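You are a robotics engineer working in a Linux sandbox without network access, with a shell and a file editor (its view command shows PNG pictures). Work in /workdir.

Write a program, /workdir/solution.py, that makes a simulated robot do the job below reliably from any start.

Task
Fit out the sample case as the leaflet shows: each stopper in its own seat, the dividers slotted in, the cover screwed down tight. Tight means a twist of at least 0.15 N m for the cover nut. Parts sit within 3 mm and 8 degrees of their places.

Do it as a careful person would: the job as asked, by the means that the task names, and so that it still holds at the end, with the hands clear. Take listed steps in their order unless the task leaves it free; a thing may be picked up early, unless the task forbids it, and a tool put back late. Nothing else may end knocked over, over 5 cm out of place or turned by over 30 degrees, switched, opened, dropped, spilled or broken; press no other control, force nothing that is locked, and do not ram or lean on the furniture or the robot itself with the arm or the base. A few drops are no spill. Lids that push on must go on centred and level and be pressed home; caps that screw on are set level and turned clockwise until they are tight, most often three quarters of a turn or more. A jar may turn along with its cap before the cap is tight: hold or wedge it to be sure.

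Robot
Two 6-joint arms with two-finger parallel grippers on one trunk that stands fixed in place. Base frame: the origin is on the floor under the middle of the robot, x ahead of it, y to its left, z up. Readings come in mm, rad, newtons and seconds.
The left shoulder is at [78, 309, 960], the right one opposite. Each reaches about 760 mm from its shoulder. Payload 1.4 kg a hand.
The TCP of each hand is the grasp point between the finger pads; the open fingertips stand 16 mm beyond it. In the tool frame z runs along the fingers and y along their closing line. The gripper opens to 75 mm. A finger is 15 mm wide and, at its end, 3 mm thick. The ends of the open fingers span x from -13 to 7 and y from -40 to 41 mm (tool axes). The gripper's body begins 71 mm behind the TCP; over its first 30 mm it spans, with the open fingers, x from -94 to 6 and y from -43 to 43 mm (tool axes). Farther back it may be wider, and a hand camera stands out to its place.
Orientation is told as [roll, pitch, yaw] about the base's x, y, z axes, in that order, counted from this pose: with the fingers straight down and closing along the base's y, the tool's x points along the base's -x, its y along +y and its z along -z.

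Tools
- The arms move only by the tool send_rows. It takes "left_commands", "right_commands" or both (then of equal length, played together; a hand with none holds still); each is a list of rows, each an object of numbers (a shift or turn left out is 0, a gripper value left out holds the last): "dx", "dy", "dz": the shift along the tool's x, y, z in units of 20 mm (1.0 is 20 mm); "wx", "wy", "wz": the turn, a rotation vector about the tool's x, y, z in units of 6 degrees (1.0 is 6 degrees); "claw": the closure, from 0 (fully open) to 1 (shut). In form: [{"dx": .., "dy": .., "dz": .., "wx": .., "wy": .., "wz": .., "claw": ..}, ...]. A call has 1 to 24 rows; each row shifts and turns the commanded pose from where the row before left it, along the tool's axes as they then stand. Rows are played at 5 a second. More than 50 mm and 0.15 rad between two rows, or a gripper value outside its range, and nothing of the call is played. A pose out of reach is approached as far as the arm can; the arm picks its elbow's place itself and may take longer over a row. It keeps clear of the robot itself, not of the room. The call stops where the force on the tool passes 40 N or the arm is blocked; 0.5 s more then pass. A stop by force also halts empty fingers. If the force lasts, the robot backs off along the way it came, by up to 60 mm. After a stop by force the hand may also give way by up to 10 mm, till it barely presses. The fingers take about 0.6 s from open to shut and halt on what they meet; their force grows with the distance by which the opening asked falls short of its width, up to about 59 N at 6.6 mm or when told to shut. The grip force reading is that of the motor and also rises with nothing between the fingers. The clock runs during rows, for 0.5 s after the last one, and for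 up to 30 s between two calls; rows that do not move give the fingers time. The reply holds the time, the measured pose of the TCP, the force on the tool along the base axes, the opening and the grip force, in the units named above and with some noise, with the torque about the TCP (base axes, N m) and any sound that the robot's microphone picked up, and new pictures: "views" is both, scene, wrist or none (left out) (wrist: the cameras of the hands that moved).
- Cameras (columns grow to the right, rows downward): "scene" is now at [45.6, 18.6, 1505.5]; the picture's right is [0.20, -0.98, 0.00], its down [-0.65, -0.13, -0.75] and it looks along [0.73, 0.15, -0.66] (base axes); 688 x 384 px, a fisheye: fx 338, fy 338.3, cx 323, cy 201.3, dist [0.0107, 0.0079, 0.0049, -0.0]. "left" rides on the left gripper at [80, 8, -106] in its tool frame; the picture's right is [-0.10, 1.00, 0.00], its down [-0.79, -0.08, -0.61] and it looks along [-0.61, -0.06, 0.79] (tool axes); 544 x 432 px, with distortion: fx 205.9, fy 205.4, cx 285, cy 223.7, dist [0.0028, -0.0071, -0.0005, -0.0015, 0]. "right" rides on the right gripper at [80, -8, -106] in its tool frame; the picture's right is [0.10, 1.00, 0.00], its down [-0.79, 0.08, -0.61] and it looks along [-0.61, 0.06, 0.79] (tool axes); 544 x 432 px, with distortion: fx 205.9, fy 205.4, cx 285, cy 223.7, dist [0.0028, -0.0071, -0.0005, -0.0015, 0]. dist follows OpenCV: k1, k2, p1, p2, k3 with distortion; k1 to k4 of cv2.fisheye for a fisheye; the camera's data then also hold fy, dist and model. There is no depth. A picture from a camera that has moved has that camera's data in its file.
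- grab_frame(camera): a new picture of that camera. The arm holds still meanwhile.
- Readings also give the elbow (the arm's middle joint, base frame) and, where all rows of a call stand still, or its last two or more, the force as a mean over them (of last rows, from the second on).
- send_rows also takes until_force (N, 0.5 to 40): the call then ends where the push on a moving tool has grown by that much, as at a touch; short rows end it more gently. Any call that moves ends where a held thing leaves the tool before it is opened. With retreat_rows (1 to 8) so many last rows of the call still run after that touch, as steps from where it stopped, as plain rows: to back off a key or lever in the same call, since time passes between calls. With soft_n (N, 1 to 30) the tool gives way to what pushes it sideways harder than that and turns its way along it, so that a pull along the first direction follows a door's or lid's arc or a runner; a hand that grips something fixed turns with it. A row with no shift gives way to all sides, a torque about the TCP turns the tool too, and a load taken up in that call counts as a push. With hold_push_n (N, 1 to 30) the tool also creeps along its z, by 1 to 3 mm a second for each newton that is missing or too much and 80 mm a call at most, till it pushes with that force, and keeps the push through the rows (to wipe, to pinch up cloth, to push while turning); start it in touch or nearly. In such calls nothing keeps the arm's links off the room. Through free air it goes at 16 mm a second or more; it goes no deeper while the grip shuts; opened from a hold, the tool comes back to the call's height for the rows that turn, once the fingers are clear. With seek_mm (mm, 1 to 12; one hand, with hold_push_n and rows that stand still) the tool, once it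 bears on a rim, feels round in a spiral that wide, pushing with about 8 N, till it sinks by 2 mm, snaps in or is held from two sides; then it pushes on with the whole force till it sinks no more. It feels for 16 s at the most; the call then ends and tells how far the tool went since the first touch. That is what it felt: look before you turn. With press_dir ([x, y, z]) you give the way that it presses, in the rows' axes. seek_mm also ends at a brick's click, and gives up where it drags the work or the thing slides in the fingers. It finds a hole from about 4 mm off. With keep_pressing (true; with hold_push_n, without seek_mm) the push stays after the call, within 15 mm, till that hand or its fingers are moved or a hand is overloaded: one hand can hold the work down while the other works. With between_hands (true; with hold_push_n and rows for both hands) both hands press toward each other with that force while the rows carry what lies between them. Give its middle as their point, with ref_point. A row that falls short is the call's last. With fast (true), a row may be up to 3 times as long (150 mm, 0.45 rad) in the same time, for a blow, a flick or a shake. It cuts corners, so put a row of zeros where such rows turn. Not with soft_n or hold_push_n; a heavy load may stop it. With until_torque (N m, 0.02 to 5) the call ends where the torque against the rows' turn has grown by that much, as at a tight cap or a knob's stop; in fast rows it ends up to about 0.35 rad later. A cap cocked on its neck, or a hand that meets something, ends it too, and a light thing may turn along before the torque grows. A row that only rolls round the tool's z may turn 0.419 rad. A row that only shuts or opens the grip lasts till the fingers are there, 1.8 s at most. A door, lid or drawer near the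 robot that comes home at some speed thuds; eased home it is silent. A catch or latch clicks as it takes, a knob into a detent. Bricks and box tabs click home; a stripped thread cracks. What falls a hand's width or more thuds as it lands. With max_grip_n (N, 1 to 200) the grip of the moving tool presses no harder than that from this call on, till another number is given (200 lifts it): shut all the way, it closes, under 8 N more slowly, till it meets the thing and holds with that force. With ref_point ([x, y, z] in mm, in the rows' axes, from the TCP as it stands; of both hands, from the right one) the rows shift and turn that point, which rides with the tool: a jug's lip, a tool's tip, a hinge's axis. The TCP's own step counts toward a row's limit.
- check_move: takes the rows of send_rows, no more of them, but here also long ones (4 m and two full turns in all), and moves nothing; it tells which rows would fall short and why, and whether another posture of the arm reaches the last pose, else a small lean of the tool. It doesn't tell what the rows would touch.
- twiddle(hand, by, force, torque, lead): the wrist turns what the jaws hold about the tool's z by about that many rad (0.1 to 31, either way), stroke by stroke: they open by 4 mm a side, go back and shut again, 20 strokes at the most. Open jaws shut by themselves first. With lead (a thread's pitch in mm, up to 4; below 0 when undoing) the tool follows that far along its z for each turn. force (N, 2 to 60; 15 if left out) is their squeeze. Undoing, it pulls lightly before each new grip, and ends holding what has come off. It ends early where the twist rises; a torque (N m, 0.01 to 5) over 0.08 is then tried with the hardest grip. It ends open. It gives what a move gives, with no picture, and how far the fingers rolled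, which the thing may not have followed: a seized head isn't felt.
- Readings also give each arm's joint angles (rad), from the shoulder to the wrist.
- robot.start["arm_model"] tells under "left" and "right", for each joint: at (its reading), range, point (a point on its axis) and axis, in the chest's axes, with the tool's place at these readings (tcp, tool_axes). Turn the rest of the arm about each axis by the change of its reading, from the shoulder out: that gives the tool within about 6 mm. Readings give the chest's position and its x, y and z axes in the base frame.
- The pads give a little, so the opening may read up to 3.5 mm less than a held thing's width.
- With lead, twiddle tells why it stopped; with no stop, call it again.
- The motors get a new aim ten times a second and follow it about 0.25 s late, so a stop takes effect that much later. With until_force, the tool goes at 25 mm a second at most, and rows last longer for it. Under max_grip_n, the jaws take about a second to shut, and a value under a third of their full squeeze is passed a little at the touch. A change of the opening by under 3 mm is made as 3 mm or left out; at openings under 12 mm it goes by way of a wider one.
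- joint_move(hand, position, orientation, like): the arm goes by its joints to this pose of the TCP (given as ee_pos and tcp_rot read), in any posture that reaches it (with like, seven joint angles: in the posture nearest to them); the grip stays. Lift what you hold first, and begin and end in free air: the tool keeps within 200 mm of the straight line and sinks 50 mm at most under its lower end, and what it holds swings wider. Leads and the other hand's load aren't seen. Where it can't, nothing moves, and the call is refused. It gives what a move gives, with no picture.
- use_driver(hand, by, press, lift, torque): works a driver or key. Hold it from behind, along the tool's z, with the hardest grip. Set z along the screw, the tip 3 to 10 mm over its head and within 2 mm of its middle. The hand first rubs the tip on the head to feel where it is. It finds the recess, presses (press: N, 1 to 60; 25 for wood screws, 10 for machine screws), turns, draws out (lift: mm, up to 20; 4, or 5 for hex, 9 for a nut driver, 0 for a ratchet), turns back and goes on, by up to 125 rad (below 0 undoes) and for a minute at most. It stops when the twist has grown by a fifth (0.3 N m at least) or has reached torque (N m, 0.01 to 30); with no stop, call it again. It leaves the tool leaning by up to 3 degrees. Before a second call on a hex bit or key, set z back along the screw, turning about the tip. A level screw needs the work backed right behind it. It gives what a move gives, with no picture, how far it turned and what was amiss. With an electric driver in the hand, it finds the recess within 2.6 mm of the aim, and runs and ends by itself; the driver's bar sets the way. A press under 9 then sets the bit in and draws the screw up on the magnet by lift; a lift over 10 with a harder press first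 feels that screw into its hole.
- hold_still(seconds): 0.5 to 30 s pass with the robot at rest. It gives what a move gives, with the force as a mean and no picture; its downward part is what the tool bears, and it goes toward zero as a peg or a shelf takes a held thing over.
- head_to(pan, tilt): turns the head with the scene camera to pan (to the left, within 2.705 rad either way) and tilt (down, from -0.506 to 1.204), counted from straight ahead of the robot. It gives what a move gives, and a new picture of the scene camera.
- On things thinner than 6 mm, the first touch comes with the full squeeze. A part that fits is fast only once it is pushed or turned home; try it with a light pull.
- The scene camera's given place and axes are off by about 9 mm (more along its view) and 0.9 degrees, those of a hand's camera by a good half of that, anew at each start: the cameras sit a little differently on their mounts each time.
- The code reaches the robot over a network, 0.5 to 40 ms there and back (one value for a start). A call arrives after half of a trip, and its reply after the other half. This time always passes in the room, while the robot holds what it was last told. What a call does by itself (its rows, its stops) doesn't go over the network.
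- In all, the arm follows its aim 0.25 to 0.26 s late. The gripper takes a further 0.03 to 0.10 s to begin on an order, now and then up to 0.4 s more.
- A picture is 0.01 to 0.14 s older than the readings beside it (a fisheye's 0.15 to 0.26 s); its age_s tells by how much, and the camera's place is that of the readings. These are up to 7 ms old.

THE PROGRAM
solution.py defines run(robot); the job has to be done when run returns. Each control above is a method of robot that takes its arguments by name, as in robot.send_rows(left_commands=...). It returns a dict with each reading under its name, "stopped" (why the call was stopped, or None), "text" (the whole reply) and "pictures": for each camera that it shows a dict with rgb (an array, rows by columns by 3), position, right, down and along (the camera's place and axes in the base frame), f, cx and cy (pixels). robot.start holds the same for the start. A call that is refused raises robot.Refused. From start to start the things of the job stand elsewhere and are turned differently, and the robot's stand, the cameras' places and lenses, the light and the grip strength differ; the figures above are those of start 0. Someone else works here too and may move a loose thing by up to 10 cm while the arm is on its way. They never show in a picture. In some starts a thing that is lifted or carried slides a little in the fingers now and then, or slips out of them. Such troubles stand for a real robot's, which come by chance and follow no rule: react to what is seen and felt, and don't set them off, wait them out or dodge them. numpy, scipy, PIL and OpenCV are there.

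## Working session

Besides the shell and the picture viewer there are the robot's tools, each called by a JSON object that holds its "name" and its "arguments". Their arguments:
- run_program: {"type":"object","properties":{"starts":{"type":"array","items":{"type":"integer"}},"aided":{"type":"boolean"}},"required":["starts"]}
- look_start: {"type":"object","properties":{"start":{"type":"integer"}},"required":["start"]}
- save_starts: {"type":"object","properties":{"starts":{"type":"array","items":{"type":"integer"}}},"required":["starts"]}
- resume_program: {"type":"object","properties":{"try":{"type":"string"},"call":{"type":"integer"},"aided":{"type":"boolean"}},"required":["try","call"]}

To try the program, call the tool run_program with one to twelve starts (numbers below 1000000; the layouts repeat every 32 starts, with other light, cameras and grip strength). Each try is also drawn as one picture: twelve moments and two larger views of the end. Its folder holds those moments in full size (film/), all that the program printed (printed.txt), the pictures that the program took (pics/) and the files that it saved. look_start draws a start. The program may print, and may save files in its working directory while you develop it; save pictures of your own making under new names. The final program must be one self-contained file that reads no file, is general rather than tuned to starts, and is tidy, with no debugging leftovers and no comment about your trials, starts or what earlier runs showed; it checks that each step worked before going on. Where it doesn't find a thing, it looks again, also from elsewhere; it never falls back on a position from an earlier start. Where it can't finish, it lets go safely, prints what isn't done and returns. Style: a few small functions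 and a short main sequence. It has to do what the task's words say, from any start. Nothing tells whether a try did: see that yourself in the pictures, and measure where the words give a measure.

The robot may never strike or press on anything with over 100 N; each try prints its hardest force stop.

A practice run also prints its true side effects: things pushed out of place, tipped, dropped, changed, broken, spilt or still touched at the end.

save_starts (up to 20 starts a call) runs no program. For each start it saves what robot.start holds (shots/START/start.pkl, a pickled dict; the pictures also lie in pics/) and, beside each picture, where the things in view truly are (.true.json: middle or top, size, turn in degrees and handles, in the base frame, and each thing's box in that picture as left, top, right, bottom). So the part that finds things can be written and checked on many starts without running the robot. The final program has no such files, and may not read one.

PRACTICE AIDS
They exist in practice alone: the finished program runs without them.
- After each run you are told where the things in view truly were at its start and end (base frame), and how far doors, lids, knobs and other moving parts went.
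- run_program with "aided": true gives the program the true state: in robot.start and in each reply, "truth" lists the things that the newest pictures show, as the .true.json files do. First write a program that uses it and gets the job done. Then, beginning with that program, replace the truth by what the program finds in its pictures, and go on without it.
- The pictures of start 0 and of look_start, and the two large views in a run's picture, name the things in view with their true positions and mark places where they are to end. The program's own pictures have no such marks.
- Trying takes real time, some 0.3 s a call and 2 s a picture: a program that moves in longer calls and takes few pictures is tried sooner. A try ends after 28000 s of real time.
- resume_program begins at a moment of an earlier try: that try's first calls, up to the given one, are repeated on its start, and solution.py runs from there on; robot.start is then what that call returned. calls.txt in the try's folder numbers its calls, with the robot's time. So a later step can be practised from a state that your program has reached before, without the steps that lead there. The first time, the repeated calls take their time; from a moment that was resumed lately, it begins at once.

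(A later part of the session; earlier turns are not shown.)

```bash
cd /workdir; cat src/50_bench.py; cat dev/hooks.py dev/full.py dev/x_drop.py
```

```text
# ---------------------------------------------------------------- knowing where things are

FAIR, GOOD, FINE = 0.42, 0.55, 0.74                 # how well an outline matches
SWAY = spread((0, 0, 1.5), (0.3, 0.3, 0))           # how far a calibrated hand may be off in height and tilt
STEADY = np.zeros(6)
IN_CLIPS = spread((0.1, 2, 0), (0, 2, 0))           # how a divider sits in its rack


class Bench:
    """The robot, and what it knows of the things on the table."""

    def __init__(self, robot):
        self.robot, self.left, self.right = robot, Arm(robot, "left"), Arm(robot, "right")
        self.arms = self.left, self.right
        self.table, self.tray, self.cover = make_table(), make_tray(), make_cover()
        self.long_rack = make_rack("long rack", (18, 70), 60, (0,))
        self.short_rack = make_rack("short rack", (72, 55), 45, RACK_PLACES)
        self.stoppers = [t.on(self.tray, t.home) for t in make_stoppers()]
        self.case = make_case(self.stoppers)
        self.long_divider = make_long_divider().on(self.long_rack, flat(0, 0, BOARD), IN_CLIPS)
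        self.short_dividers = [make_short_divider().on(self.short_rack, flat(x, 0, BOARD), IN_CLIPS) for x in RACK_PLACES]
        self.studs = [make_stud().on(self.case, flat(x, y, WALL)) for x, y in STUDS]
        self.nuts = [make_nut() for _ in STUDS]
        self.small_things, self.dividers = self.stoppers + self.nuts, [self.long_divider, *self.short_dividers]
        self.things, self.sights, self.scene_pose = [], [], None

    def group(self, thing):
        return [t for t in self.things if t.rides(thing)]

    def in_view(self, arm):
        return self.things + [self.left.hand, self.right.hand] if arm else self.things

    def other(self, arm):
        return self.left if arm is self.right else self.right

    def nearest(self, place):
        return min((arm for arm in self.arms if not self.held(arm)), key=lambda arm: norm(place[:2] - arm.base[:2]))

    def held(self, arm):
        return next((t for t in self.things if t.base is arm.hand), None)

    def holder(self, thing):
        return next((arm for arm in self.arms if thing.base is arm.hand), None)

    def scene(self):
        for arm in self.arms:
            arm.rest(440 if self.held(arm) else 300)
        return View(self.robot.grab_frame(camera="scene")["pictures"]["scene"], self.scene_pose)

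    def align(self, view, arm, loose, wanted=None, sway=SWAY, starts=(None,), widths=(1, 3), good=GOOD, enough=FINE):
        """Fits the loose things to the picture, from several starts and ever more widely until it matches well.
        Keeps the best fit and tells its match, if that is good enough."""
        things = self.in_view(arm)
        wanted = wanted or [t for t in self.things if any(map(t.rides, loose))]
        state = lambda: (view.pose, [(t.local, t.seen, t.match) for t in things])

        def restore(camera, rest):
            view.pose = camera
            for thing, own in zip(things, rest):
                thing.local, thing.seen, thing.match = own

        before = state()
        best, kept = good, None
        for start, width in product(starts, widths):
            restore(*before)
            if start is not None:
                next(iter(loose)).at(start)
            match = fit(view, things, {t: s * width for t, s in loose.items()}, wanted, arm and arm.hand, sway)
            show(view, things, wanted, match)  # DEV
            if match > best:
                best, kept = match, state()
            if match > max(enough, good):
                break
        if best < 0.62: restore(*before); dump(self, view, arm, loose, wanted, sway)  # DEV
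        restore(*kept or before)
        if arm:
            arm.drift = arm.pose @ inv(arm.true(arm.q)) @ arm.drift
        return best if kept else 0

    def search(self, view, arm, thing, centre, half, yaws, z=TABLE, sway=SWAY, good=GOOD):
        """Looks for a thing in an area of a picture."""
        found = [best for best, *_ in spot(view, self.in_view(arm), thing, centre, half, turns(yaws), z, count=3)]
        log("  spot", thing.name, np.array([gain for gain, _ in found]))  # DEV
        return self.align(view, arm, {thing: thing.doubt(4)}, sway=sway, starts=[pose for _, pose in found], good=good)

    def close_view(self, place):
        """Pictures of a place from three sides, by the nearest free hand."""
        arm, views = self.nearest(place), []
        self.other(arm).rest()
        arm.jaws(75)
        for roll in (-85, 0, 85):
            pose = arm.raised(arm.over(np.array([*place[:2], CLEAR]), 4, roll) @ frame((30, 0, 0)), 0)
            if arm.room(pose) > 0:
                arm.travel(pose)
                views.append(arm.view())
        return Views(views or [self.scene()])

    def find(self, thing, centre, half, yaws, scene):
        """Looks for a thing on the table: from the head, and if need be from a hand."""
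        if not (self.search(scene, None, thing, centre, half, yaws, sway=STEADY, good=0.5)
                or self.search(self.close_view(np.array(centre)), None, thing, centre, half, yaws, sway=STEADY)):
            raise Trouble(f"the {thing.name} isn't to be seen")

    def under(self, point):
        """The case or the tray, if the point is over it."""
        return [t for t in (self.case, self.tray) if np.all(np.abs(put(inv(t.pose), point)[:2]) < t.corners[:, :2].max(0))]

    def find_small(self, thing, scene):
        """Looks closely for a stopper or a nut: wherever the head sees its like, and where it was."""
        last, best = thing.on(None).place.copy(), (GOOD, None)
        hints = [top for top, *_ in spot(scene, self.things, thing, (590, 0), (240, 590), stances(thing), TABLE + 4, count=4)]
        hints = sorted(((gain - norm(T[:3, 3] - last) / 2000, *put(T, thing.middle)) for gain, T in hints), reverse=True)
        log("  hints", *np.array(hints)[:, :3])  # DEV
        thing.astray = True
        for place in np.insert(np.array(hints)[:, 1:], int(hints[0][0] > 0.1), last, 0):
            view, bases = self.close_view(place), self.under(place)
            for base in bases:
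                self.align(view, None, {base: base.doubt(3)}, sway=STEADY, good=FAIR)
            for options in spot(view, self.things, thing, place, 70, stances(thing), TABLE + 10 * len(bases), count=2):
                starts = [T for rank, (gain, T) in enumerate(options) if gain > 0 and (rank < 4 or abs(T[2, :3] @ thing.axis) > 0.5)]
                seen = self.align(view, None, {thing: spread(4, 9 - 9 * thing.axis)}, sway=STEADY, starts=starts, widths=[1], enough=1)
                log("  gain", options[0][0], seen, thing.place, thing.pose[:3, :3] @ thing.axis)  # DEV
                if seen > best[0] and thing.seen > 25:
                    best = seen, thing.pose
            if best[0] > 0.65:
                break
        if best[1] is None:
            thing.at(flat(*last))
            raise Trouble(f"the {thing.name} isn't to be seen")
        thing.at(best[1])

    def look_again(self, *things):
        """Finds things anew, which may have been moved or dropped."""
        scene = self.scene()
        for thing in things:
            if thing in self.small_things and thing.base not in self.studs:
                self.find_small(thing, scene)
            elif not thing.base:
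                self.find(thing, thing.place, 130, thing.yaw + np.arange(-45, 46, 5), scene)
            log("  again", thing.name, thing.place, thing.yaw)  # DEV

    def observe_held(self, arm, thing, view=None):
        """Corrects a thing's place in the fingers, where it can slide and tip between the pads."""
        across = np.abs(thing.local[1, :3])
        slip = spread(1.2 - across, 0.3 + across * min(60 / np.abs(thing.corners).max(), 2))
        slip[5] *= not thing.round
        return self.align(view or arm.view(), arm, {thing: slip}, sway=STEADY, widths=(1, 3, 8), good=FAIR)

    def observe_across(self, helper, plate):
        """Corrects a held divider's place within its own plane, as the other hand sees it against the case."""
        view = helper.view()
        self.align(view, helper, {}, self.group(self.case), spread(2, 0.4), good=FAIR)
        return self.align(view, helper, {plate: spread((0, 1.5, 1.5), (1.2, 0, 0))}, sway=STEADY, good=FAIR)

    def observe(self, arm, thing, mm=2.0, view=None):
        """Corrects a thing's place, as this arm sees it now, along with what it rides on. Tells by how much."""
        view, before, whole = view or arm.view(), thing.place.copy(), thing.base or thing
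        seen = self.align(view, arm, {whole: whole.doubt(mm)}, good=0.2)
        if seen < GOOD and whole not in self.small_things:
            around = whole.place, 40, whole.yaw + np.arange(-12, 13, 4)
            seen = self.search(view, arm, whole, *around, good=seen + 0.05) or seen
        plays = {t: t.play for t in self.group(whole) if t.play is not None}
        if plays:
            seen = self.align(view, arm, {whole: whole.doubt(1.5)} | plays, good=FAIR)
        elif seen and thing is not whole:
            seen = self.align(view, arm, {thing: thing.doubt(1)}, sway=STEADY)
        if seen < (GOOD if thing in self.small_things else FAIR):
            raise Trouble(f"the {thing.name} isn't where it was")
        return norm(thing.place - before)

    def gap(self, T, opening, beside):
        """How near the hand in that pose comes to the things beside one."""
        points = put(T, hand_points(round(opening)))
        return min(t.gap(points) for t in self.things if t is not beside)

    def ease(self, arm, T, opening, beside):
        """How much room a hand pose leaves the joints, and the fingers among the other things."""
        room = min(arm.room(T), arm.room(moved(T, 30 * UP)))
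        return room - 99 if room < 0.03 else min(20 * room, 7) + np.interp(self.gap(T, opening, beside), (-15, 0, 5), (-45, 0, 5))

    def roomiest(self, arm, poses, opening, beside):
        return max(poses, key=lambda T: self.ease(arm, T, opening, beside))

    def calibrate(self):
        """Looks at the case from many sides to learn where the hands and their cameras truly are."""
        self.sights = []
        for arm in self.arms:
            arm.jaws(40)
            eyes = []
            for x, y, z, lean, roll in POSTS:
                arm.travel(arm.over(self.case.place + [x, -y * arm.sign, z], lean, roll))
                view, case = arm.view(), self.case.pose
                sway = spread((0, 0, 8), (2, 2, 0)) / (1 + len(eyes)) ** 0.5
                if self.search(view, arm, self.case, self.case.place, 50, self.case.yaw + np.arange(-9, 10, 3), sway=sway):
                    sight, held = inv(self.case.pose) @ view.pose, arm.pose
                    fit(view, self.in_view(arm), {arm.hand: spread(6 / (1 + len(eyes)), 0.4)})
                    if arm.hand.match > GOOD:
                        eye = inv(arm.pose) @ view.pose
                        eyes.append(np.r_[eye[:3, 3], angle(eye)])
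                        arm.eye = twist(np.median(eyes, 0))
                    self.sights.append((arm, arm.q + arm.backlash, sight))
                    self.case.at(case)
                    scatter = self.adjust()
            if len(eyes) < 3 or scatter > 2:
                raise Trouble(f"the {arm.side} hand's camera doesn't see the case and the fingers steadily")
            log(arm.side, "eyes", len(eyes), np.std(eyes, 0) * [1, 1, 1, 57, 57, 57])  # DEV
            arm.rest()

    def adjust(self):
        """Sets the joint offsets and the case's place so that they explain all sights of the case. Tells how well."""
        start = self.case.pose

        def misses(x):
            self.case.at(start @ flat(20 * x[0], 20 * x[1], 0, 3 * x[2]))
            for arm, own in zip(self.arms, x[3:].reshape(2, 12)):
                arm.offsets, arm.tip, arm.drift = own[:6] * 0.025, twist(own[6:] * spread(1.5, 0.4)), np.eye(4)
            errors = [inv(arm.true(q - arm.backlash)) @ self.case.pose @ sight @ inv(arm.eye) for arm, q, sight in self.sights]
            errors = np.array([np.r_[E[:3, 3], 250 * angle(E)] for E in errors]).ravel()
            return np.r_[errors / (1 + (errors / 4) ** 2) ** 0.25, x]

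        left = misses(least_squares(misses, np.zeros(27), ftol=1e-4).x)[:-27]
        if len(self.sights) % 8 == 0: log("  adjust", left.reshape(-1, 6).std(0), left.std(), self.case.place, self.case.yaw)  # DEV
        return left.std()

    def survey(self):
        """Finds the case, calibrates all three cameras on it, and then finds the rest."""
        self.things, self.scene_pose = [self.table, self.case, *self.studs], None
        self.robot.head_to(pan=0, tilt=0.9)
        self.find(self.case, (585, 0), 160, range(-30, 31, 3), self.scene())
        self.calibrate()
        view, case = self.scene(), self.case.pose
        if not self.search(view, None, self.case, self.case.place, 50, self.case.yaw + np.arange(-6, 7, 3), sway=STEADY):
            raise Trouble("the case isn't to be seen")
        view.pose = case @ inv(self.case.pose) @ view.pose
        self.case.at(case)
        self.align(view, None, {}, [self.case], spread(8, (0.7, 0.7, 1)))
        self.scene_pose = view.pose
        for things, *area in [([self.tray, *self.stoppers], (505, -345), 140, range(-40, 41, 4)),
                              ([self.short_rack, *self.short_dividers], (715, -310), 140, range(-60, 61, 6)),
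                              ([self.long_rack, self.long_divider], (725, -20), (120, 180), range(-30, 31, 3)),
                              ([self.cover], (625, 315), 150, range(50, 131, 5)),
                              *(([nut], (470, 0), (110, 240), [0]) for nut in self.nuts)]:
            self.things += things
            self.find(things[0], *area, view)
        for nut, pose in zip(self.nuts, sorted((nut.pose for nut in self.nuts), key=lambda T: -T[1, 3])):
            nut.at(pose)
        self.case.home, self.cover.home = self.case.pose, self.cover.pose


POSTS = [(-60, 130, 170, 20, 0), (-20, 90, 125, 28, 0), (-30, 120, 120, 14, 95), (-40, 50, 115, 22, -95),
         (-140, 60, 120, 0, 0), (-120, 130, 115, 0, -60), (-10, 0, 115, 38, 30), (-110, -50, 120, 20, -30)]


# ---- dev only
import pickle, time, os, re
_T0 = time.time()
np.set_printoptions(suppress=True, precision=2, linewidth=200)
_LOG = open("log.txt", "w"); _N = [0]; SAVE = [True]
def log(*a):
    print(*[("%.2f" % x if isinstance(x, (float, np.floating)) else x) for x in a], file=_LOG, flush=True)
def show(view, things, wanted, match):
    _N[0] += 1
    log("  [%03d] fit" % _N[0], ",".join(t.name[:10] for t in wanted[:1]), "%.2f" % match, "n=%d" % sum(t.seen for t in wanted))
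    if SAVE[0]:
        k = 2
        im = cv2.resize((255 * (view.rgb[:, :, ::-1] / 255) ** 0.8).astype(np.uint8), None, fx=k, fy=k, interpolation=cv2.INTER_CUBIC)
        try:
            for u in view.pixels(view.outlines(things, wanted, 4.0)[0]):
                cv2.circle(im, tuple(np.int32((u + .5) * k * 16 - 8)), 14, (255, 255, 0), -1, cv2.LINE_AA, 4)
        except Exception as e: pass
        cv2.imwrite("f%03d.jpg" % _N[0], im if view.parts[0].data["model"] == "fisheye" else im[::-1, ::-1], [1, 88])
def snap(b, arm, wanted): show(arm.view(), b.things + [arm.hand], wanted, 0)
def truth(robot, name, camera="scene"):
    t = robot.grab_frame(camera=camera).get("truth") or []
    return [(np.round(x["centre"], 1), x["yaw"]) for x in t if name in x["name"]]
def extra(r): return [l for l in r['text'].split('\n') if not l.startswith(('left_', 'right_', 'chest', 'head', 't:'))]
TRUTH = {}
class Counted:
    def __init__(self, robot, n=0): self.r, self.n, self.start, self.Refused, self.t = robot, n, robot.start, robot.Refused, 0
    def __getattr__(self, k):
        def f(**a):
            self.n += 1
            r = getattr(self.r, k)(**a)
            self.t = r.get("t", self.t)
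            if r.get("truth"): TRUTH["last"] = r["truth"]
            for l in r["text"].split("\n"):
                if re.search("sound|thud|click|crack|left the|leaves", l, re.I): log("  HEARD", self.t, l[:150])
            return r
        return f
def trouble(b):
    r = b.robot.grab_frame(camera="scene")
    _N[0] += 1; cv2.imwrite("f%03d.jpg" % _N[0], r["pictures"]["scene"]["rgb"][:, :, ::-1]); log("  [%03d] trouble scene" % _N[0])
    for a in b.arms:
        r = b.robot.grab_frame(camera=a.side)
        _N[0] += 1; cv2.imwrite("f%03d.jpg" % _N[0], r["pictures"][a.side]["rgb"][::-1, ::-1, ::-1]); log("  [%03d] trouble" % _N[0], a.side, a.opening)
    try: save(b, "tr%03d" % _N[0])
    except Exception as e: log("no save", e)
_run, _insist = run, insist
def insist(b, step, *things):
    log("STEP", step.__name__, *[t.name for t in things], b.robot.t, "call", b.robot.n, "real", int(time.time() - _T0))
    ok = _insist(b, step, *things)
    T = TRUTH.get("last", []); c = [x for x in T if x["name"] == "sample case"]
    for t in things:
        if c and t.rides(b.case) and t in b.stoppers + b.short_dividers + [b.long_divider]:
            C = flat(*c[0]["centre"][:2], TABLE, c[0]["yaw"] + 90)
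            for x in T:
                p = put(inv(C), x["centre"])
                if x["name"] == t.name and norm(p[:2] - t.local[:2, 3]) < 20: log(" TRUE", p.round(1), "tilt", x["tilt"])
    return ok
def save(b, name):
    for a in b.arms: a.reply = {k: v for k, v in a.reply.items() if k != 'pictures'}
    class P(pickle.Pickler):
        def persistent_id(s, o):
            if o is b.robot: return 'robot'
            if isinstance(o, type) and globals().get(o.__name__) is o and o.__name__ in ('Body', 'Thing', 'Arm', 'Bench', 'View'): return o.__name__
    b.calls = b.robot.n
    with open(name + '.ck', 'wb') as f: P(f).dump(b)
    log('SAVED', name, 'call', b.calls, 't', max(a.reply['t'] for a in b.arms))
def load(robot, path):
    robot = Counted(robot)
    class U(pickle.Unpickler):
        def persistent_load(s, k): return robot if k == 'robot' else globals()[k]
    b = U(open('/workdir/runs/' + path + '.ck', 'rb')).load(); robot.n = b.calls
    return b
def run(robot):
    import traceback
    try: main(robot)
    except Exception: log('CRASH', traceback.format_exc()[-900:]); print('CRASH')
def renew(b):
    """new models into an old checkpoint"""
    b.case.bodies = make_case(make_stoppers()).bodies
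    if not hasattr(b, 'studs'):
        b.studs = [make_stud().on(b.case, flat(x, y, WALL)) for x, y in STUDS]; b.things += b.studs
    for t, n in zip([b.table, b.tray] + b.stoppers + b.nuts + b.short_dividers + [b.long_divider], [make_table(), make_tray()] + make_stoppers() + [make_nut()] * 4 + [make_short_divider()] * 4 + [make_long_divider()]):
        t.bodies = n.bodies
        t.__dict__.update({k: v for k, v in n.__dict__.items() if k not in ("base", "local")})
    for t in b.things + [a.hand for a in b.arms]: t.play = IN_CLIPS if t.base in (b.long_rack, b.short_rack) else None
    b.long_rack.clips = make_rack("", (18, 70), 60, (0,)).clips; b.short_rack.clips = make_rack("", (72, 55), 45, RACK_PLACES).clips
    b.cover.bodies = make_cover('haze' if b.cover.base is b.case else 'glass').bodies
    return b
DUMP = [40]
def dump(b, view, arm, loose, wanted, sway):
    if not SAVE[0] or DUMP[0] <= 0: return
    DUMP[0] -= 1
    T = b.in_view(arm); ix = lambda t: -1 if t is None else T.index(t) if t in T else -2
    pickle.dump(dict(pic=[v.data for v in view.parts], cam=[v.pose for v in view.parts], things=[(t.name, ix(t.base), t.local, t.pose) for t in T], w=arm and arm.opening,
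                     loose={ix(t): s for t, s in loose.items()}, wanted=[ix(t) for t in wanted], sway=sway), open('d%03d.pkl' % _N[0], 'wb'))
def spy(b, thing):
    t = b.robot.grab_frame(camera="scene").get("truth") or []
    t = [x for x in t if x["name"] == thing.name]
    if t:
        x = min(t, key=lambda x: norm(np.array(x["centre"]) - thing.place)); log(" true", np.array(x["centre"]), x["yaw"])
def main(robot):
    robot = Counted(robot)
    _run(robot)
    log("END", robot.t, "real", int(time.time() - _T0))

RNG = [None]; DROPPED = set()
_travel = Arm.travel
def travel(self, goal, clear=CLEAR, step=35.0):
    b = BENCH[0]; t = b.held(self)
    if t is not None and id(t) not in DROPPED and t in VICTIMS:
        DROPPED.add(id(t)); rng = RNG[0]
        self.drift = np.eye(4); self.sync()
        path = self.line([self.raised(self.pose, clear), self.raised(goal, clear), goal], step)
        k = rng.integers(2, len(path) + 1)
        self.follow(path[:k])
        if t in b.nuts or rng.random() < 0.5:
            self.glide(self.raised(self.over(self.pose[:3, 3], 56 if t in b.nuts else 36), 0))
        log("DROP", t.name, t.place)
        self.jaws(self.opening + 10); self.jaws(0, 10)
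        b.robot.hold_still(seconds=2)
        spy(b, t)
        raise Trouble("dropped on purpose")
    return _travel(self, goal, clear, step)
Arm.travel = travel
def spy(b, thing):
    t = [x for x in b.robot.grab_frame(camera="scene").get("truth") or [] if x["name"] == thing.name]
    if t:
        x = min(t, key=lambda x: norm(np.array(x["centre"]) - thing.place)); log(" true", np.array(x["centre"]), "tilt", x["tilt"])
_fs = Bench.find_small
def fs(self, thing, scene):
    _fs(self, thing, scene); log(" FOUND", put(thing.pose, thing.middle).round(), askew(thing, thing.pose)); spy(self, thing)
Bench.find_small = fs
def trouble(b): pass
BENCH = [None]; VICTIMS = []
def main(robot):
    robot = Counted(robot); b = BENCH[0] = Bench(robot); RNG[0] = np.random.default_rng(int(time.time() * 1000) % 100000)
    VICTIMS.extend(b.nuts[::2] + [b.stoppers[k] for k in RNG[0].choice(5, 2, False)] + [b.stoppers[5 + k] for k in RNG[0].choice(5, 3, False)])
    for name, step, *things in plan(b)[:26]: insist(b, step, *things)
    log("END", robot.t, "real", int(time.time() - _T0))
```

```bash
cd /workdir; sed -n 1,400p src/60_steps.py
```

```text
# ---------------------------------------------------------------- taking, carrying and setting down

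TIPS = np.array([[0, -12, 12.0], [0, 12, 12]])


def upright(thing):
    return flat(*thing.place, thing.yaw)


def take(bench, arm, thing, hand, force, spare=14, width=None):
    """Grips a thing, with the hand in that pose relative to where the thing is thought to be."""
    stand, width = lambda: thing.pose if thing.play is None else upright(thing), width or thing.width
    goal = lambda grip=inv(stand()) @ hand: stand() @ grip
    bench.other(arm).rest()
    arm.jaws(width + spare)
    for _ in range(4):
        arm.travel(arm.above(goal(), 35))
        if bench.observe(arm, thing, 3) < 10:
            break
    arm.glide(arm.above(goal(), 25), arm.above(goal(), 8))
    for _ in range(3):
        if bench.observe(arm, thing) > 8:
            raise Trouble(f"the {thing.name} is being moved")
        if arm.landing(goal(), TIPS, [1])[1] < 1.5 and abs(arm.height(goal(), TIPS)) < 1.6:
            break
        if not arm.poise(goal(), TIPS, 1.0, tilt=2) and arm.height(goal(), TIPS) > 5:
            raise Trouble(f"the fingers don't get down to the {thing.name}")
    arm.jaws(0, force)
    log(" shut", (inv(goal()) @ arm.pose)[:3, 3]) if norm((goal() - arm.pose)[:3, 3]) > 3 else None  # DEV
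    arm.relax()
    log(" gripped", arm.opening, (inv(goal()) @ arm.pose)[:3, 3])  # DEV
    if not max(width - 4.5, 2) < arm.opening < width + 2:
        raise Trouble(f"the fingers didn't get the {thing.name}")
    if thing.play is not None:      # the pads set a divider upright and square
        pivot, across = frame(arm.pose[:3, 3]), arm.pose[:3, 1] * np.sign(arm.pose[:3, 1] @ thing.pose[:3, 0])
        thing.at(pivot @ frame(R=turn(np.cross(thing.pose[:3, 0], across))) @ inv(pivot) @ thing.pose)
    thing.at(moved(thing.pose, -put(inv(arm.pose) @ thing.pose, thing.middle)[1] * arm.pose[:3, 1]))
    if thing.play is None:
        bench.align(arm.view(), arm, {thing: thing.doubt(1)}, sway=STEADY)
    thing.on(arm.hand).astray = False


def let_go(arm, thing, base, spare=12):
    arm.relax()
    arm.jaws(arm.opening + spare)
    thing.on(base)


def bare_table(bench, view, area):
    return (likeness(view, bench.things, area)[..., 0] > 0.45) & (view.colours(bench.things, area) == 0)


def bare_place(bench, arm, aside=0):
    """A bare place where the arm reaches straight down, at least that far to its side of the table."""
    area = grid((450, -(310 + aside / 2) * arm.sign), (120, 310 - aside / 2), 4, TABLE)
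    bare = np.pad(np.uint8(bare_table(bench, bench.scene(), area)), 1)
    room = 4 * cv2.distanceTransform(bare, cv2.DIST_L2, 5)[1:-1, 1:-1]
    worth = np.minimum(room, 60) - 0.3 * np.maximum(norm(area - arm.base, axis=2) - 510, 0) - 0.01 * np.abs(area[..., 1])
    log(" bare", room.ravel()[worth.argmax()], area.reshape(-1, 3)[worth.argmax()])  # DEV
    return frame(area.reshape(-1, 3)[worth.argmax()])


def spare_place(bench, arm, thing):
    """Where a thing can wait."""
    if thing in bench.stoppers and arm is bench.right:
        vacant = [t.home for t in bench.stoppers if t is thing or t.round and thing.round and t.base is bench.case]
        return bench.tray.pose @ moved(min(vacant, key=lambda T: T[1, 3]), (-25 * thing.round, 0, 0))
    return thing.home if thing is bench.cover else bare_place(bench, arm)


def askew(thing, pose):
    """By how many degrees a thing in that pose is tipped out of its proper stance."""
    return np.degrees(abs(np.arcsin(np.clip(pose[2, :3] @ thing.axis, -1, 1)) - np.arcsin(thing.axis[2])))


def unrest(thing, pose):
    """What speaks against letting go of a thing in that pose: it should come to rest properly, or else on its side."""
    return np.interp(askew(thing, pose), (0, 45, 90, 135, 180), (0, 20, 12, 32, 24))


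def rest_pose(bench, arm, thing, place):
    """The best pose in which the hand can set down what it holds."""
    def worth(T):
        total = bench.ease(arm, T @ inv(thing.local), arm.opening + 12, thing) - unrest(thing, T)
        if askew(thing, T) > 45 and total > -50:     # it has to be taken once more, with the fingers leaning far back
            again = tips_at(put(T, thing.middle) - 6 * UP, heading(T[:3, :3] @ thing.axis), -38)
            return total + max(bench.ease(arm, again, thing.width + 10, thing), -10) / 2 - 6
        return total - 20 * (not thing.round) * abs(T[:3, 0] @ place[:3, 1])

    ways = (tool(UP, side, lean) @ thing.local for side in range(0, 360, 10) for lean in range(-40, 47, 3))
    return max((moved(thing.resting(T[:3, :3]), place[:3, 3]) for T in ways), key=worth)


def set_down(bench, arm, thing, place):
    goal = rest_pose(bench, arm, thing, place) @ inv(thing.local)
    log(" down", goal[:3, 2], askew(thing, goal @ thing.local))  # DEV
    arm.travel(arm.lifted(goal, 12))
    arm.lower(goal, TIPS, 2)
    let_go(arm, thing, None)
    thing.at(moved(thing.pose, (place[2, 3] - put(thing.pose, thing.corners)[:, 2].min()) * UP))
    if askew(thing, thing.pose) < 25:
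        thing.at(flat(*thing.place[:2], place[2, 3], thing.yaw))
    arm.glide(arm.above(arm.pose, 25), step=5)


def carry(bench, arm, thing, *poses, **options):
    """Moves a held thing through poses in the case."""
    arm.glide(*(bench.case.pose @ T @ inv(thing.local) for T in poses), **options)


def bring(bench, arm, thing, pose, clear=CLEAR):
    """Brings a held thing to a pose over the case, and looks at the case from there."""
    for _ in range(3):
        arm.travel(bench.case.pose @ pose @ inv(thing.local), clear)
        if bench.observe(arm, bench.case, 3) < 15:
            return


def heights(thing, marks):
    """How high above the case's floor the marks on a thing are."""
    return put(thing.pose, marks)[:, 2] - TABLE - FLOOR


def aim(bench, arm, thing, goal, marks, within, look=True, helper=None):
    """Poises a held thing over a pose in the case, so that lowering lands its marks there."""
    for first in (True, False, False, False):
        view, before = arm.view(), thing.local
        seen = bench.observe_held(arm, thing, view)
        if look:
            bench.observe(arm, bench.case, 1, view)
        if helper and (first or not seen):
            seen += bench.observe_across(helper, thing)
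        if not seen or norm((thing.local - before)[:3, 3]) > (25 if helper else 7):
            raise Trouble(f"the {thing.name} has slid in the fingers")
        hand, points = bench.case.pose @ goal @ inv(thing.local), put(thing.local, marks)
        if arm.landing(hand, points, [1])[1] < within and 2 < arm.height(hand, points) < 9:
            break
        arm.poise(hand, points, 0.7 * within, 6)
    return hand, points


def enter(bench, arm, thing, seat, marks, depth, within, rest=0.0, look=True):
    """Lowers a held thing straight into its seat, down to the height where it is to be let go."""
    for shift in 2 * within * np.array([(0, 0), (0, 1), (0, -1), (1, 0), (-1, 0), (1, 1), (-1, -1), (1, -1), (-1, 1)]):
        carry(bench, arm, thing, moved(seat, (*shift, depth + 10)))
        height = arm.lower(*aim(bench, arm, thing, moved(seat, (*shift, depth)), marks, within, look), 6)
        log(" entered", height)  # DEV
        if height < -1:
            carry(bench, arm, thing, moved(seat, (rest - 2) * UP), step=5)
            log(" seated", (inv(bench.case.pose @ seat) @ thing.pose)[:3, 3])  # DEV
            if thing.place[2] - TABLE - seat[2, 3] < rest + min(2.5, depth / 2):
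                return
    raise Trouble(f"the {thing.name} doesn't go into its place")


def tipped(toe, height, ahead, tip, aside=0.0):
    """A shift up and toward the toe, with a tip about the toe that raises the heel, and a swing of the heel (mm)."""
    way, length = toe / norm(toe), 2 * norm(toe)
    return frame(toe + height * UP + ahead * way, turn((tip * np.cross(UP, way) + aside * UP) / length)) @ frame(-toe)


# ---------------------------------------------------------------- stoppers and nuts that lie awkwardly

def odd_grips(thing):
    """Hand poses for a small thing however it lies, across it or by its ends, each with the width that it meets."""
    along, lowest = thing.pose[:3, :3] @ thing.axis, put(thing.pose, thing.corners)[:, 2].min()
    ways = [(thing.bodies[-1].middle, side, thing.width) for side in range(0, 360, 20 if abs(along[2]) > 0.98 else 180)]
    ways += [(thing.middle, side, np.ptp(thing.corners @ thing.axis)) for side in (90, -90) if abs(along[2]) < 0.3]
    for (point, side, width), lean, deep in product(ways, range(-38, 43, 5), (6, 3.5)):
        point, slant = np.maximum(put(thing.pose, point), (-np.inf, -np.inf, lowest + 7.5)), np.radians(abs(lean))
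        yield tool(point, heading(along) + side, lean) @ frame((0, 0, (deep - 5.5 * np.sin(slant)) / np.cos(slant) - 16)), width, deep


def odd_grip(bench, thing):
    """The arm, hand pose and width by which a small thing can best be set straight, or None."""
    def worth(arm, hand, width, deep):
        ends = (tool(UP, 0, lean) @ inv(hand) @ thing.pose for lean in range(-22, 45, 6))
        return bench.ease(arm, hand, width + 10, thing) - min(unrest(thing, T) for T in ends) + 1.2 * deep

    options = [(arm, *grip) for grip in odd_grips(thing) if bench.gap(grip[0], grip[1] + 10, thing) > -0.5
               for arm in bench.arms if arm.room(grip[0]) > 0.06]
    return options and max(options, key=lambda option: worth(*option))[:3]


def rake_free(bench, thing):
    """Drags a small thing out of a tight spot, with the fingertips on its top."""
    arm, points = bench.nearest(thing.place), put(thing.pose, thing.corners)
    space = lambda shift: sum(min(t.gap(points + k * shift + BOX * UP) for t in bench.things if t is not thing) for k in (0.3, 0.6, 1))
    shift = max((25 * T[:3, 0] for T in turns(range(0, 360, 30))), key=space)
    top = np.r_[put(thing.pose, thing.middle)[:2], points[:, 2].max()]
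    hand = bench.roomiest(arm, [arm.over(top, lean, roll, 16) for lean in (0, 20) for roll in range(-90, 91, 30)], 8, thing)
    log("rake", arm.side, top, shift)  # DEV
    bench.other(arm).rest()
    arm.jaws(8)
    arm.travel(arm.lifted(hand, 15))
    arm.poise(hand, TIPS, 2, 10, tilt=3)
    arm.lower(hand, TIPS, 4)
    arm.glide(moved(arm.pose, shift), step=4, push=1)
    thing.at(moved(thing.pose, shift))


def take_small(bench, thing, plan, force, spare):
    """Takes a stopper or a nut as planned. While there is no plan, it is set down afresh, or dragged to where that can be done."""
    for _ in range(6):
        if askew(thing, thing.pose) < 20 and (way := plan(bench, thing)):
            return take(bench, way[0], thing, way[1], force, spare)
        if way := odd_grip(bench, thing):
            log("straighten", way[0].side, way[1][:3, 2], way[2], askew(thing, thing.pose))  # DEV
            place = spare_place(bench, way[0], thing)
            take(bench, way[0], thing, way[1], force, 10, way[2])
            set_down(bench, way[0], thing, place)
        else:
            rake_free(bench, thing)
        bench.look_again(thing)
    raise Trouble(f"the {thing.name} can't be set straight")


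# ---------------------------------------------------------------- bringing the case within reach, and back

def nut_arm(bench, nut):
    return bench.arms[bench.nuts.index(nut) // 2]


def nut_grip(bench, nut):
    """The nut's arm and a hand pose for it, or None."""
    arm = nut_arm(bench, nut)
    toward = heading(nut.place - arm.base) - nut.yaw
    hands = [nut.pose @ tips_at(3 * UP, toward + side, lean) for side in (0, 20, -20, 40, -40, 60, -60, 80, -80) for lean in range(0, 45, 4)]
    hand = bench.roomiest(arm, hands, 42, nut)
    return (arm, hand) if arm.room(hand) > 0.05 and bench.gap(hand, 42, nut) > 0.5 else None


def park_nut(bench, nut):
    """Sets a nut aside, at the side of the arm that is to screw it on."""
    place = bare_place(bench, nut_arm(bench, nut), 220)
    take_small(bench, nut, nut_grip, 15, 17)
    set_down(bench, nut_arm(bench, nut), nut, place)


def shove_case(bench, goal, touch):
    """Slides the case with both fingertips on its front wall; touch is their x in the case's frame."""
    arm, case = bench.right, bench.case
    hook, off = tips_at((touch, 0, 20), 0, 30), 14 * np.sign(touch + 73)
    arm.jaws(75)
    for _ in range(3):
        arm.travel(case.pose @ moved(hook, (off, 0, 50)))
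        if bench.observe(arm, case, 3) < 10:
            break
    arm.glide(case.pose @ moved(hook, (off, 0, 0)))
    target = goal
    for _ in range(3):
        arm.glide(target @ hook, step=8)
        pushed = arm.pose @ inv(hook)
        case.at(flat(*pushed[:2, 3], TABLE, heading(pushed[:3, 0])))
        bench.observe(arm, case, 5)
        log("case", case.place, case.yaw, arm.reply["right_contact_force"])  # DEV
        if abs(case.place[0] - goal[0, 3]) < 6:
            break
        target = moved(target, (goal[0, 3] - case.place[0], 0, 0))
    arm.glide(case.pose @ moved(hook, (off, 0, 0)), case.pose @ moved(hook, (off, 0, 60)))
    if abs(case.place[0] - goal[0, 3]) > 15:
        raise Trouble("the case doesn't slide")


def draw_case(bench):
    """Draws the case to where both hands reach its studs straight down, between the tray and the cover."""
    area = grid((400, 0), (120, 160), 4, TABLE)
    edge = area[(bare_table(bench, bench.scene(), area).mean(1) > 0.5).argmax(), 0, 0]
    right, left = (put(t.pose, t.corners)[:, 1] for t in (bench.tray, bench.cover))
    log("edge", edge, right.max(), left.min())  # DEV
    bench.working_place = flat(np.clip(edge + 50, 432, 446), np.clip((right.max() + left.min()) / 2, -8, 8), TABLE)
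    shove_case(bench, bench.working_place, -49.5)


def return_case(bench):
    bench.left.rest()
    shove_case(bench, moved(bench.case.home, (-22, 0, 0)), -90)


# ---------------------------------------------------------------- the stoppers

def stopper_grip(bench, stopper):
    """An arm and a hand pose that leave room both where the stopper is and at its seat, or None."""
    sides = range(-80, 81, 20) if stopper.round else [0, 180]
    here, options = stopper.pose @ flat(0, 0, 0, -stopper.yaw * stopper.round), []
    for arm, lean in product(bench.arms, range(4, 37, 4)):
        grips = [tips_at((0, 0, stopper.hold), side, lean) for side in sides]
        pick, place = (np.array([bench.ease(arm, T @ G, stopper.width + spare, stopper) for G in grips]) - 0.01 * np.abs(sides)
                       for T, spare in ((here, 14), (bench.case.pose @ moved(stopper.seat, 3 * UP), 8)))
        options.append((pick.max() + place.max() - 0.12 * lean, arm, here @ grips[pick.argmax()]))
    worth, arm, hand = max(options, key=lambda option: option[0])
    log(stopper.name, arm.side, worth, hand[:3, 2], arm.reply["t"])  # DEV
    return (arm, hand) if worth > -20 and bench.gap(hand, stopper.width + 14, stopper) > 0.5 else None


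def edge_into_ring(bench, arm, stopper, seat):
    """Sets the stopper's edge into the ring, draws it against the ring's wall and lays it level."""
    radius = stopper.corners[:, 0].max()
    toes, tip = [put(flat(0, 0, 0, yaw), (radius, 0, 0)) for yaw in range(0, 360, 30)], 0.32 * radius
    hand = lambda toe: bench.case.pose @ seat @ tipped(toe, 0, 0, tip) @ inv(stopper.local)
    toe = max(toes, key=lambda toe: bench.ease(arm, hand(toe), stopper.width, stopper) + 0.05 * (hand(toe) @ arm.eye)[2, 3])
    for _ in range(4):
        carry(bench, arm, stopper, seat @ tipped(toe, RING + 10, -2.5, tip))
        arm.lower(*aim(bench, arm, stopper, seat @ tipped(toe, RING, -2.5, tip), [toe], 1.0), 4)
        carry(bench, arm, stopper, seat @ tipped(toe, 0, 3, tip), step=1.5, push=1)
        log(" drawn", (inv(bench.case.pose @ seat) @ stopper.pose)[:3, 3], heights(stopper, [toe]))  # DEV
        for aside in (0, 3, -3):
            carry(bench, arm, stopper, seat @ frame(np.cross(UP, toe) * aside / radius) @ tipped(toe, -2, 2, 0), step=5, push=1)
            log(" level", (inv(bench.case.pose @ seat) @ stopper.pose)[:3, 3])  # DEV
            if heights(stopper, [(0, 0, 0)])[0] < 1.5:
                return arm.press(3, stopper.place)
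    raise Trouble(f"the {stopper.name} doesn't go into its ring")


def seat_stopper(bench, stopper):
    take_small(bench, stopper, stopper_grip, 10, 14)
    arm = bench.holder(stopper)
    seats = [stopper.seat @ T for T in turns(range(0, 360, 10 if stopper.round else 180))]
    hand = lambda seat: bench.case.pose @ seat @ inv(stopper.local)
    seat = max(seats, key=lambda T: bench.ease(arm, hand(T), stopper.width + 8, stopper) - 0.01 * abs(heading(-hand(T)[:3, 0])))
    bring(bench, arm, stopper, moved(seat, 45 * UP))
    if stopper.round:
        edge_into_ring(bench, arm, stopper, seat)
    else:
        enter(bench, arm, stopper, seat, [(x, 0, 0) for x in (-20, 20)], BOX, 0.8, max(BOX - stopper.hold, 0))
    let_go(arm, stopper, bench.case, 8)
    arm.glide(moved(arm.pose, 25 * UP), step=5)
    return arm


def in_seat(bench, stopper):
    off = put(inv(bench.case.pose @ stopper.seat) @ stopper.pose, stopper.middle) - stopper.middle
    log(" off seat", off, askew(stopper, stopper.pose))  # DEV
    return norm(off) < (2.2 if stopper.round else 3) and askew(stopper, stopper.pose) < 6


def put_stopper(bench, stopper):
    """Seats a stopper, unless it sits already, and looks whether it does."""
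    arm = bench.right if in_seat(bench, stopper) else seat_stopper(bench, stopper)
    if stopper.astray:      # it has just been seen in its seat from three sides
        stopper.on(bench.case).astray = False
        return
    bench.other(arm).rest()
    arm.travel(arm.over(put(bench.case.pose, stopper.seat[:3, 3]) + [15, 0, 85], 5), TABLE + 85)
    view = arm.view()
    bench.observe(arm, stopper.on(bench.case, stopper.seat).base, view=view)
    if not (bench.align(view, arm, {stopper: stopper.doubt(1.5)}, sway=STEADY) and in_seat(bench, stopper)):
        raise Trouble(f"the {stopper.name} isn't in its seat")


# ---------------------------------------------------------------- the dividers
# A divider can only be gripped squarely if its plane passes near the shoulder, so its rack is turned for that.
# Its heel is the end at the hand, its toe the other one.

def face(arm, plate):
    """Makes the divider's nearer end its heel. Tells which way along its x leads away from the arm."""
    plate.local = plate.local @ flat(0, 0, 0, 180 * (put(inv(plate.pose), arm.base)[1] > 0))
    return -np.sign(put(inv(plate.pose), arm.base)[0])


def square_grip(arm, plate, rack_pose, margin=0.2):
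    """A grip near the heel of a divider whose rack stands in that pose, or None. Its clips let it tilt a little toward the arm."""
    pose = rack_pose @ inv(plate.base.pose) @ upright(plate)
    away = -np.sign(put(inv(pose), arm.base)[0])
    grips = (frame(R=turn((0, -away * tilt, 0))) @ tips_at((0, -plate.hold, 24), 90, lean)
             for tilt in (0, 0.06) for lean in range(30, 45, 2))
    return next((G for G in grips if arm.room(pose @ G) > margin), None)


def astride(bench, arm, plate, grip, opening):
    """Lowers the open fingers to both sides of a divider."""
    arm.jaws(opening)
    arm.travel(arm.lifted(upright(plate) @ grip, 28))
    if bench.observe(arm, plate) > 25:
        raise Trouble(f"the {plate.name} is being moved")
    arm.poise(upright(plate) @ grip, TIPS, 2, 22, tilt=3)
    arm.lower(upright(plate) @ grip, TIPS)


def swing(plate, yaw):
    """A turn of the long divider and its rack about the point that stays when its heel is moved."""
    pivot = upright(plate) @ flat(0, 40, 0)
    return pivot @ flat(0, 0, 0, yaw) @ inv(pivot)


def plan_hook(bench, arm, plate):
    """How to draw the long divider within reach with one pad behind its top edge: cost, grip, opening and shift."""
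    away, pose = face(arm, plate), upright(plate)
    needed = next((yaw for yaw in range(50) if square_grip(arm, plate, swing(plate, -away * yaw) @ plate.base.pose) is not None), 50)
    shift = put(swing(plate, -away * min(needed + 3, 20)) @ pose, (0, -130, 0)) - put(pose, (0, -130, 0))
    wedge = lambda slant, lean, _: np.degrees(np.arctan(np.tan(np.radians(lean)) * np.sin(np.radians(slant))))
    others = [t for t in bench.things if t is not plate]
    for (slant, lean, roll), opening in product(sorted(product(range(15, 80, 5), range(36, 61, 3), range(15, 76, 15)),
                                                       key=lambda way: max(wedge(*way), 30) + 0.1 * way[2]), (30, 42)):
        grip = tool((5 * away, -130, 37), 90 - away * slant, lean, away * roll) \
            @ frame((-5.5, away * opening / 2, 12 / np.cos(np.radians(lean)) - 16))
        if arm.room(pose @ grip) > 0.06:
            points = put(pose @ grip, hand_points(opening))
```

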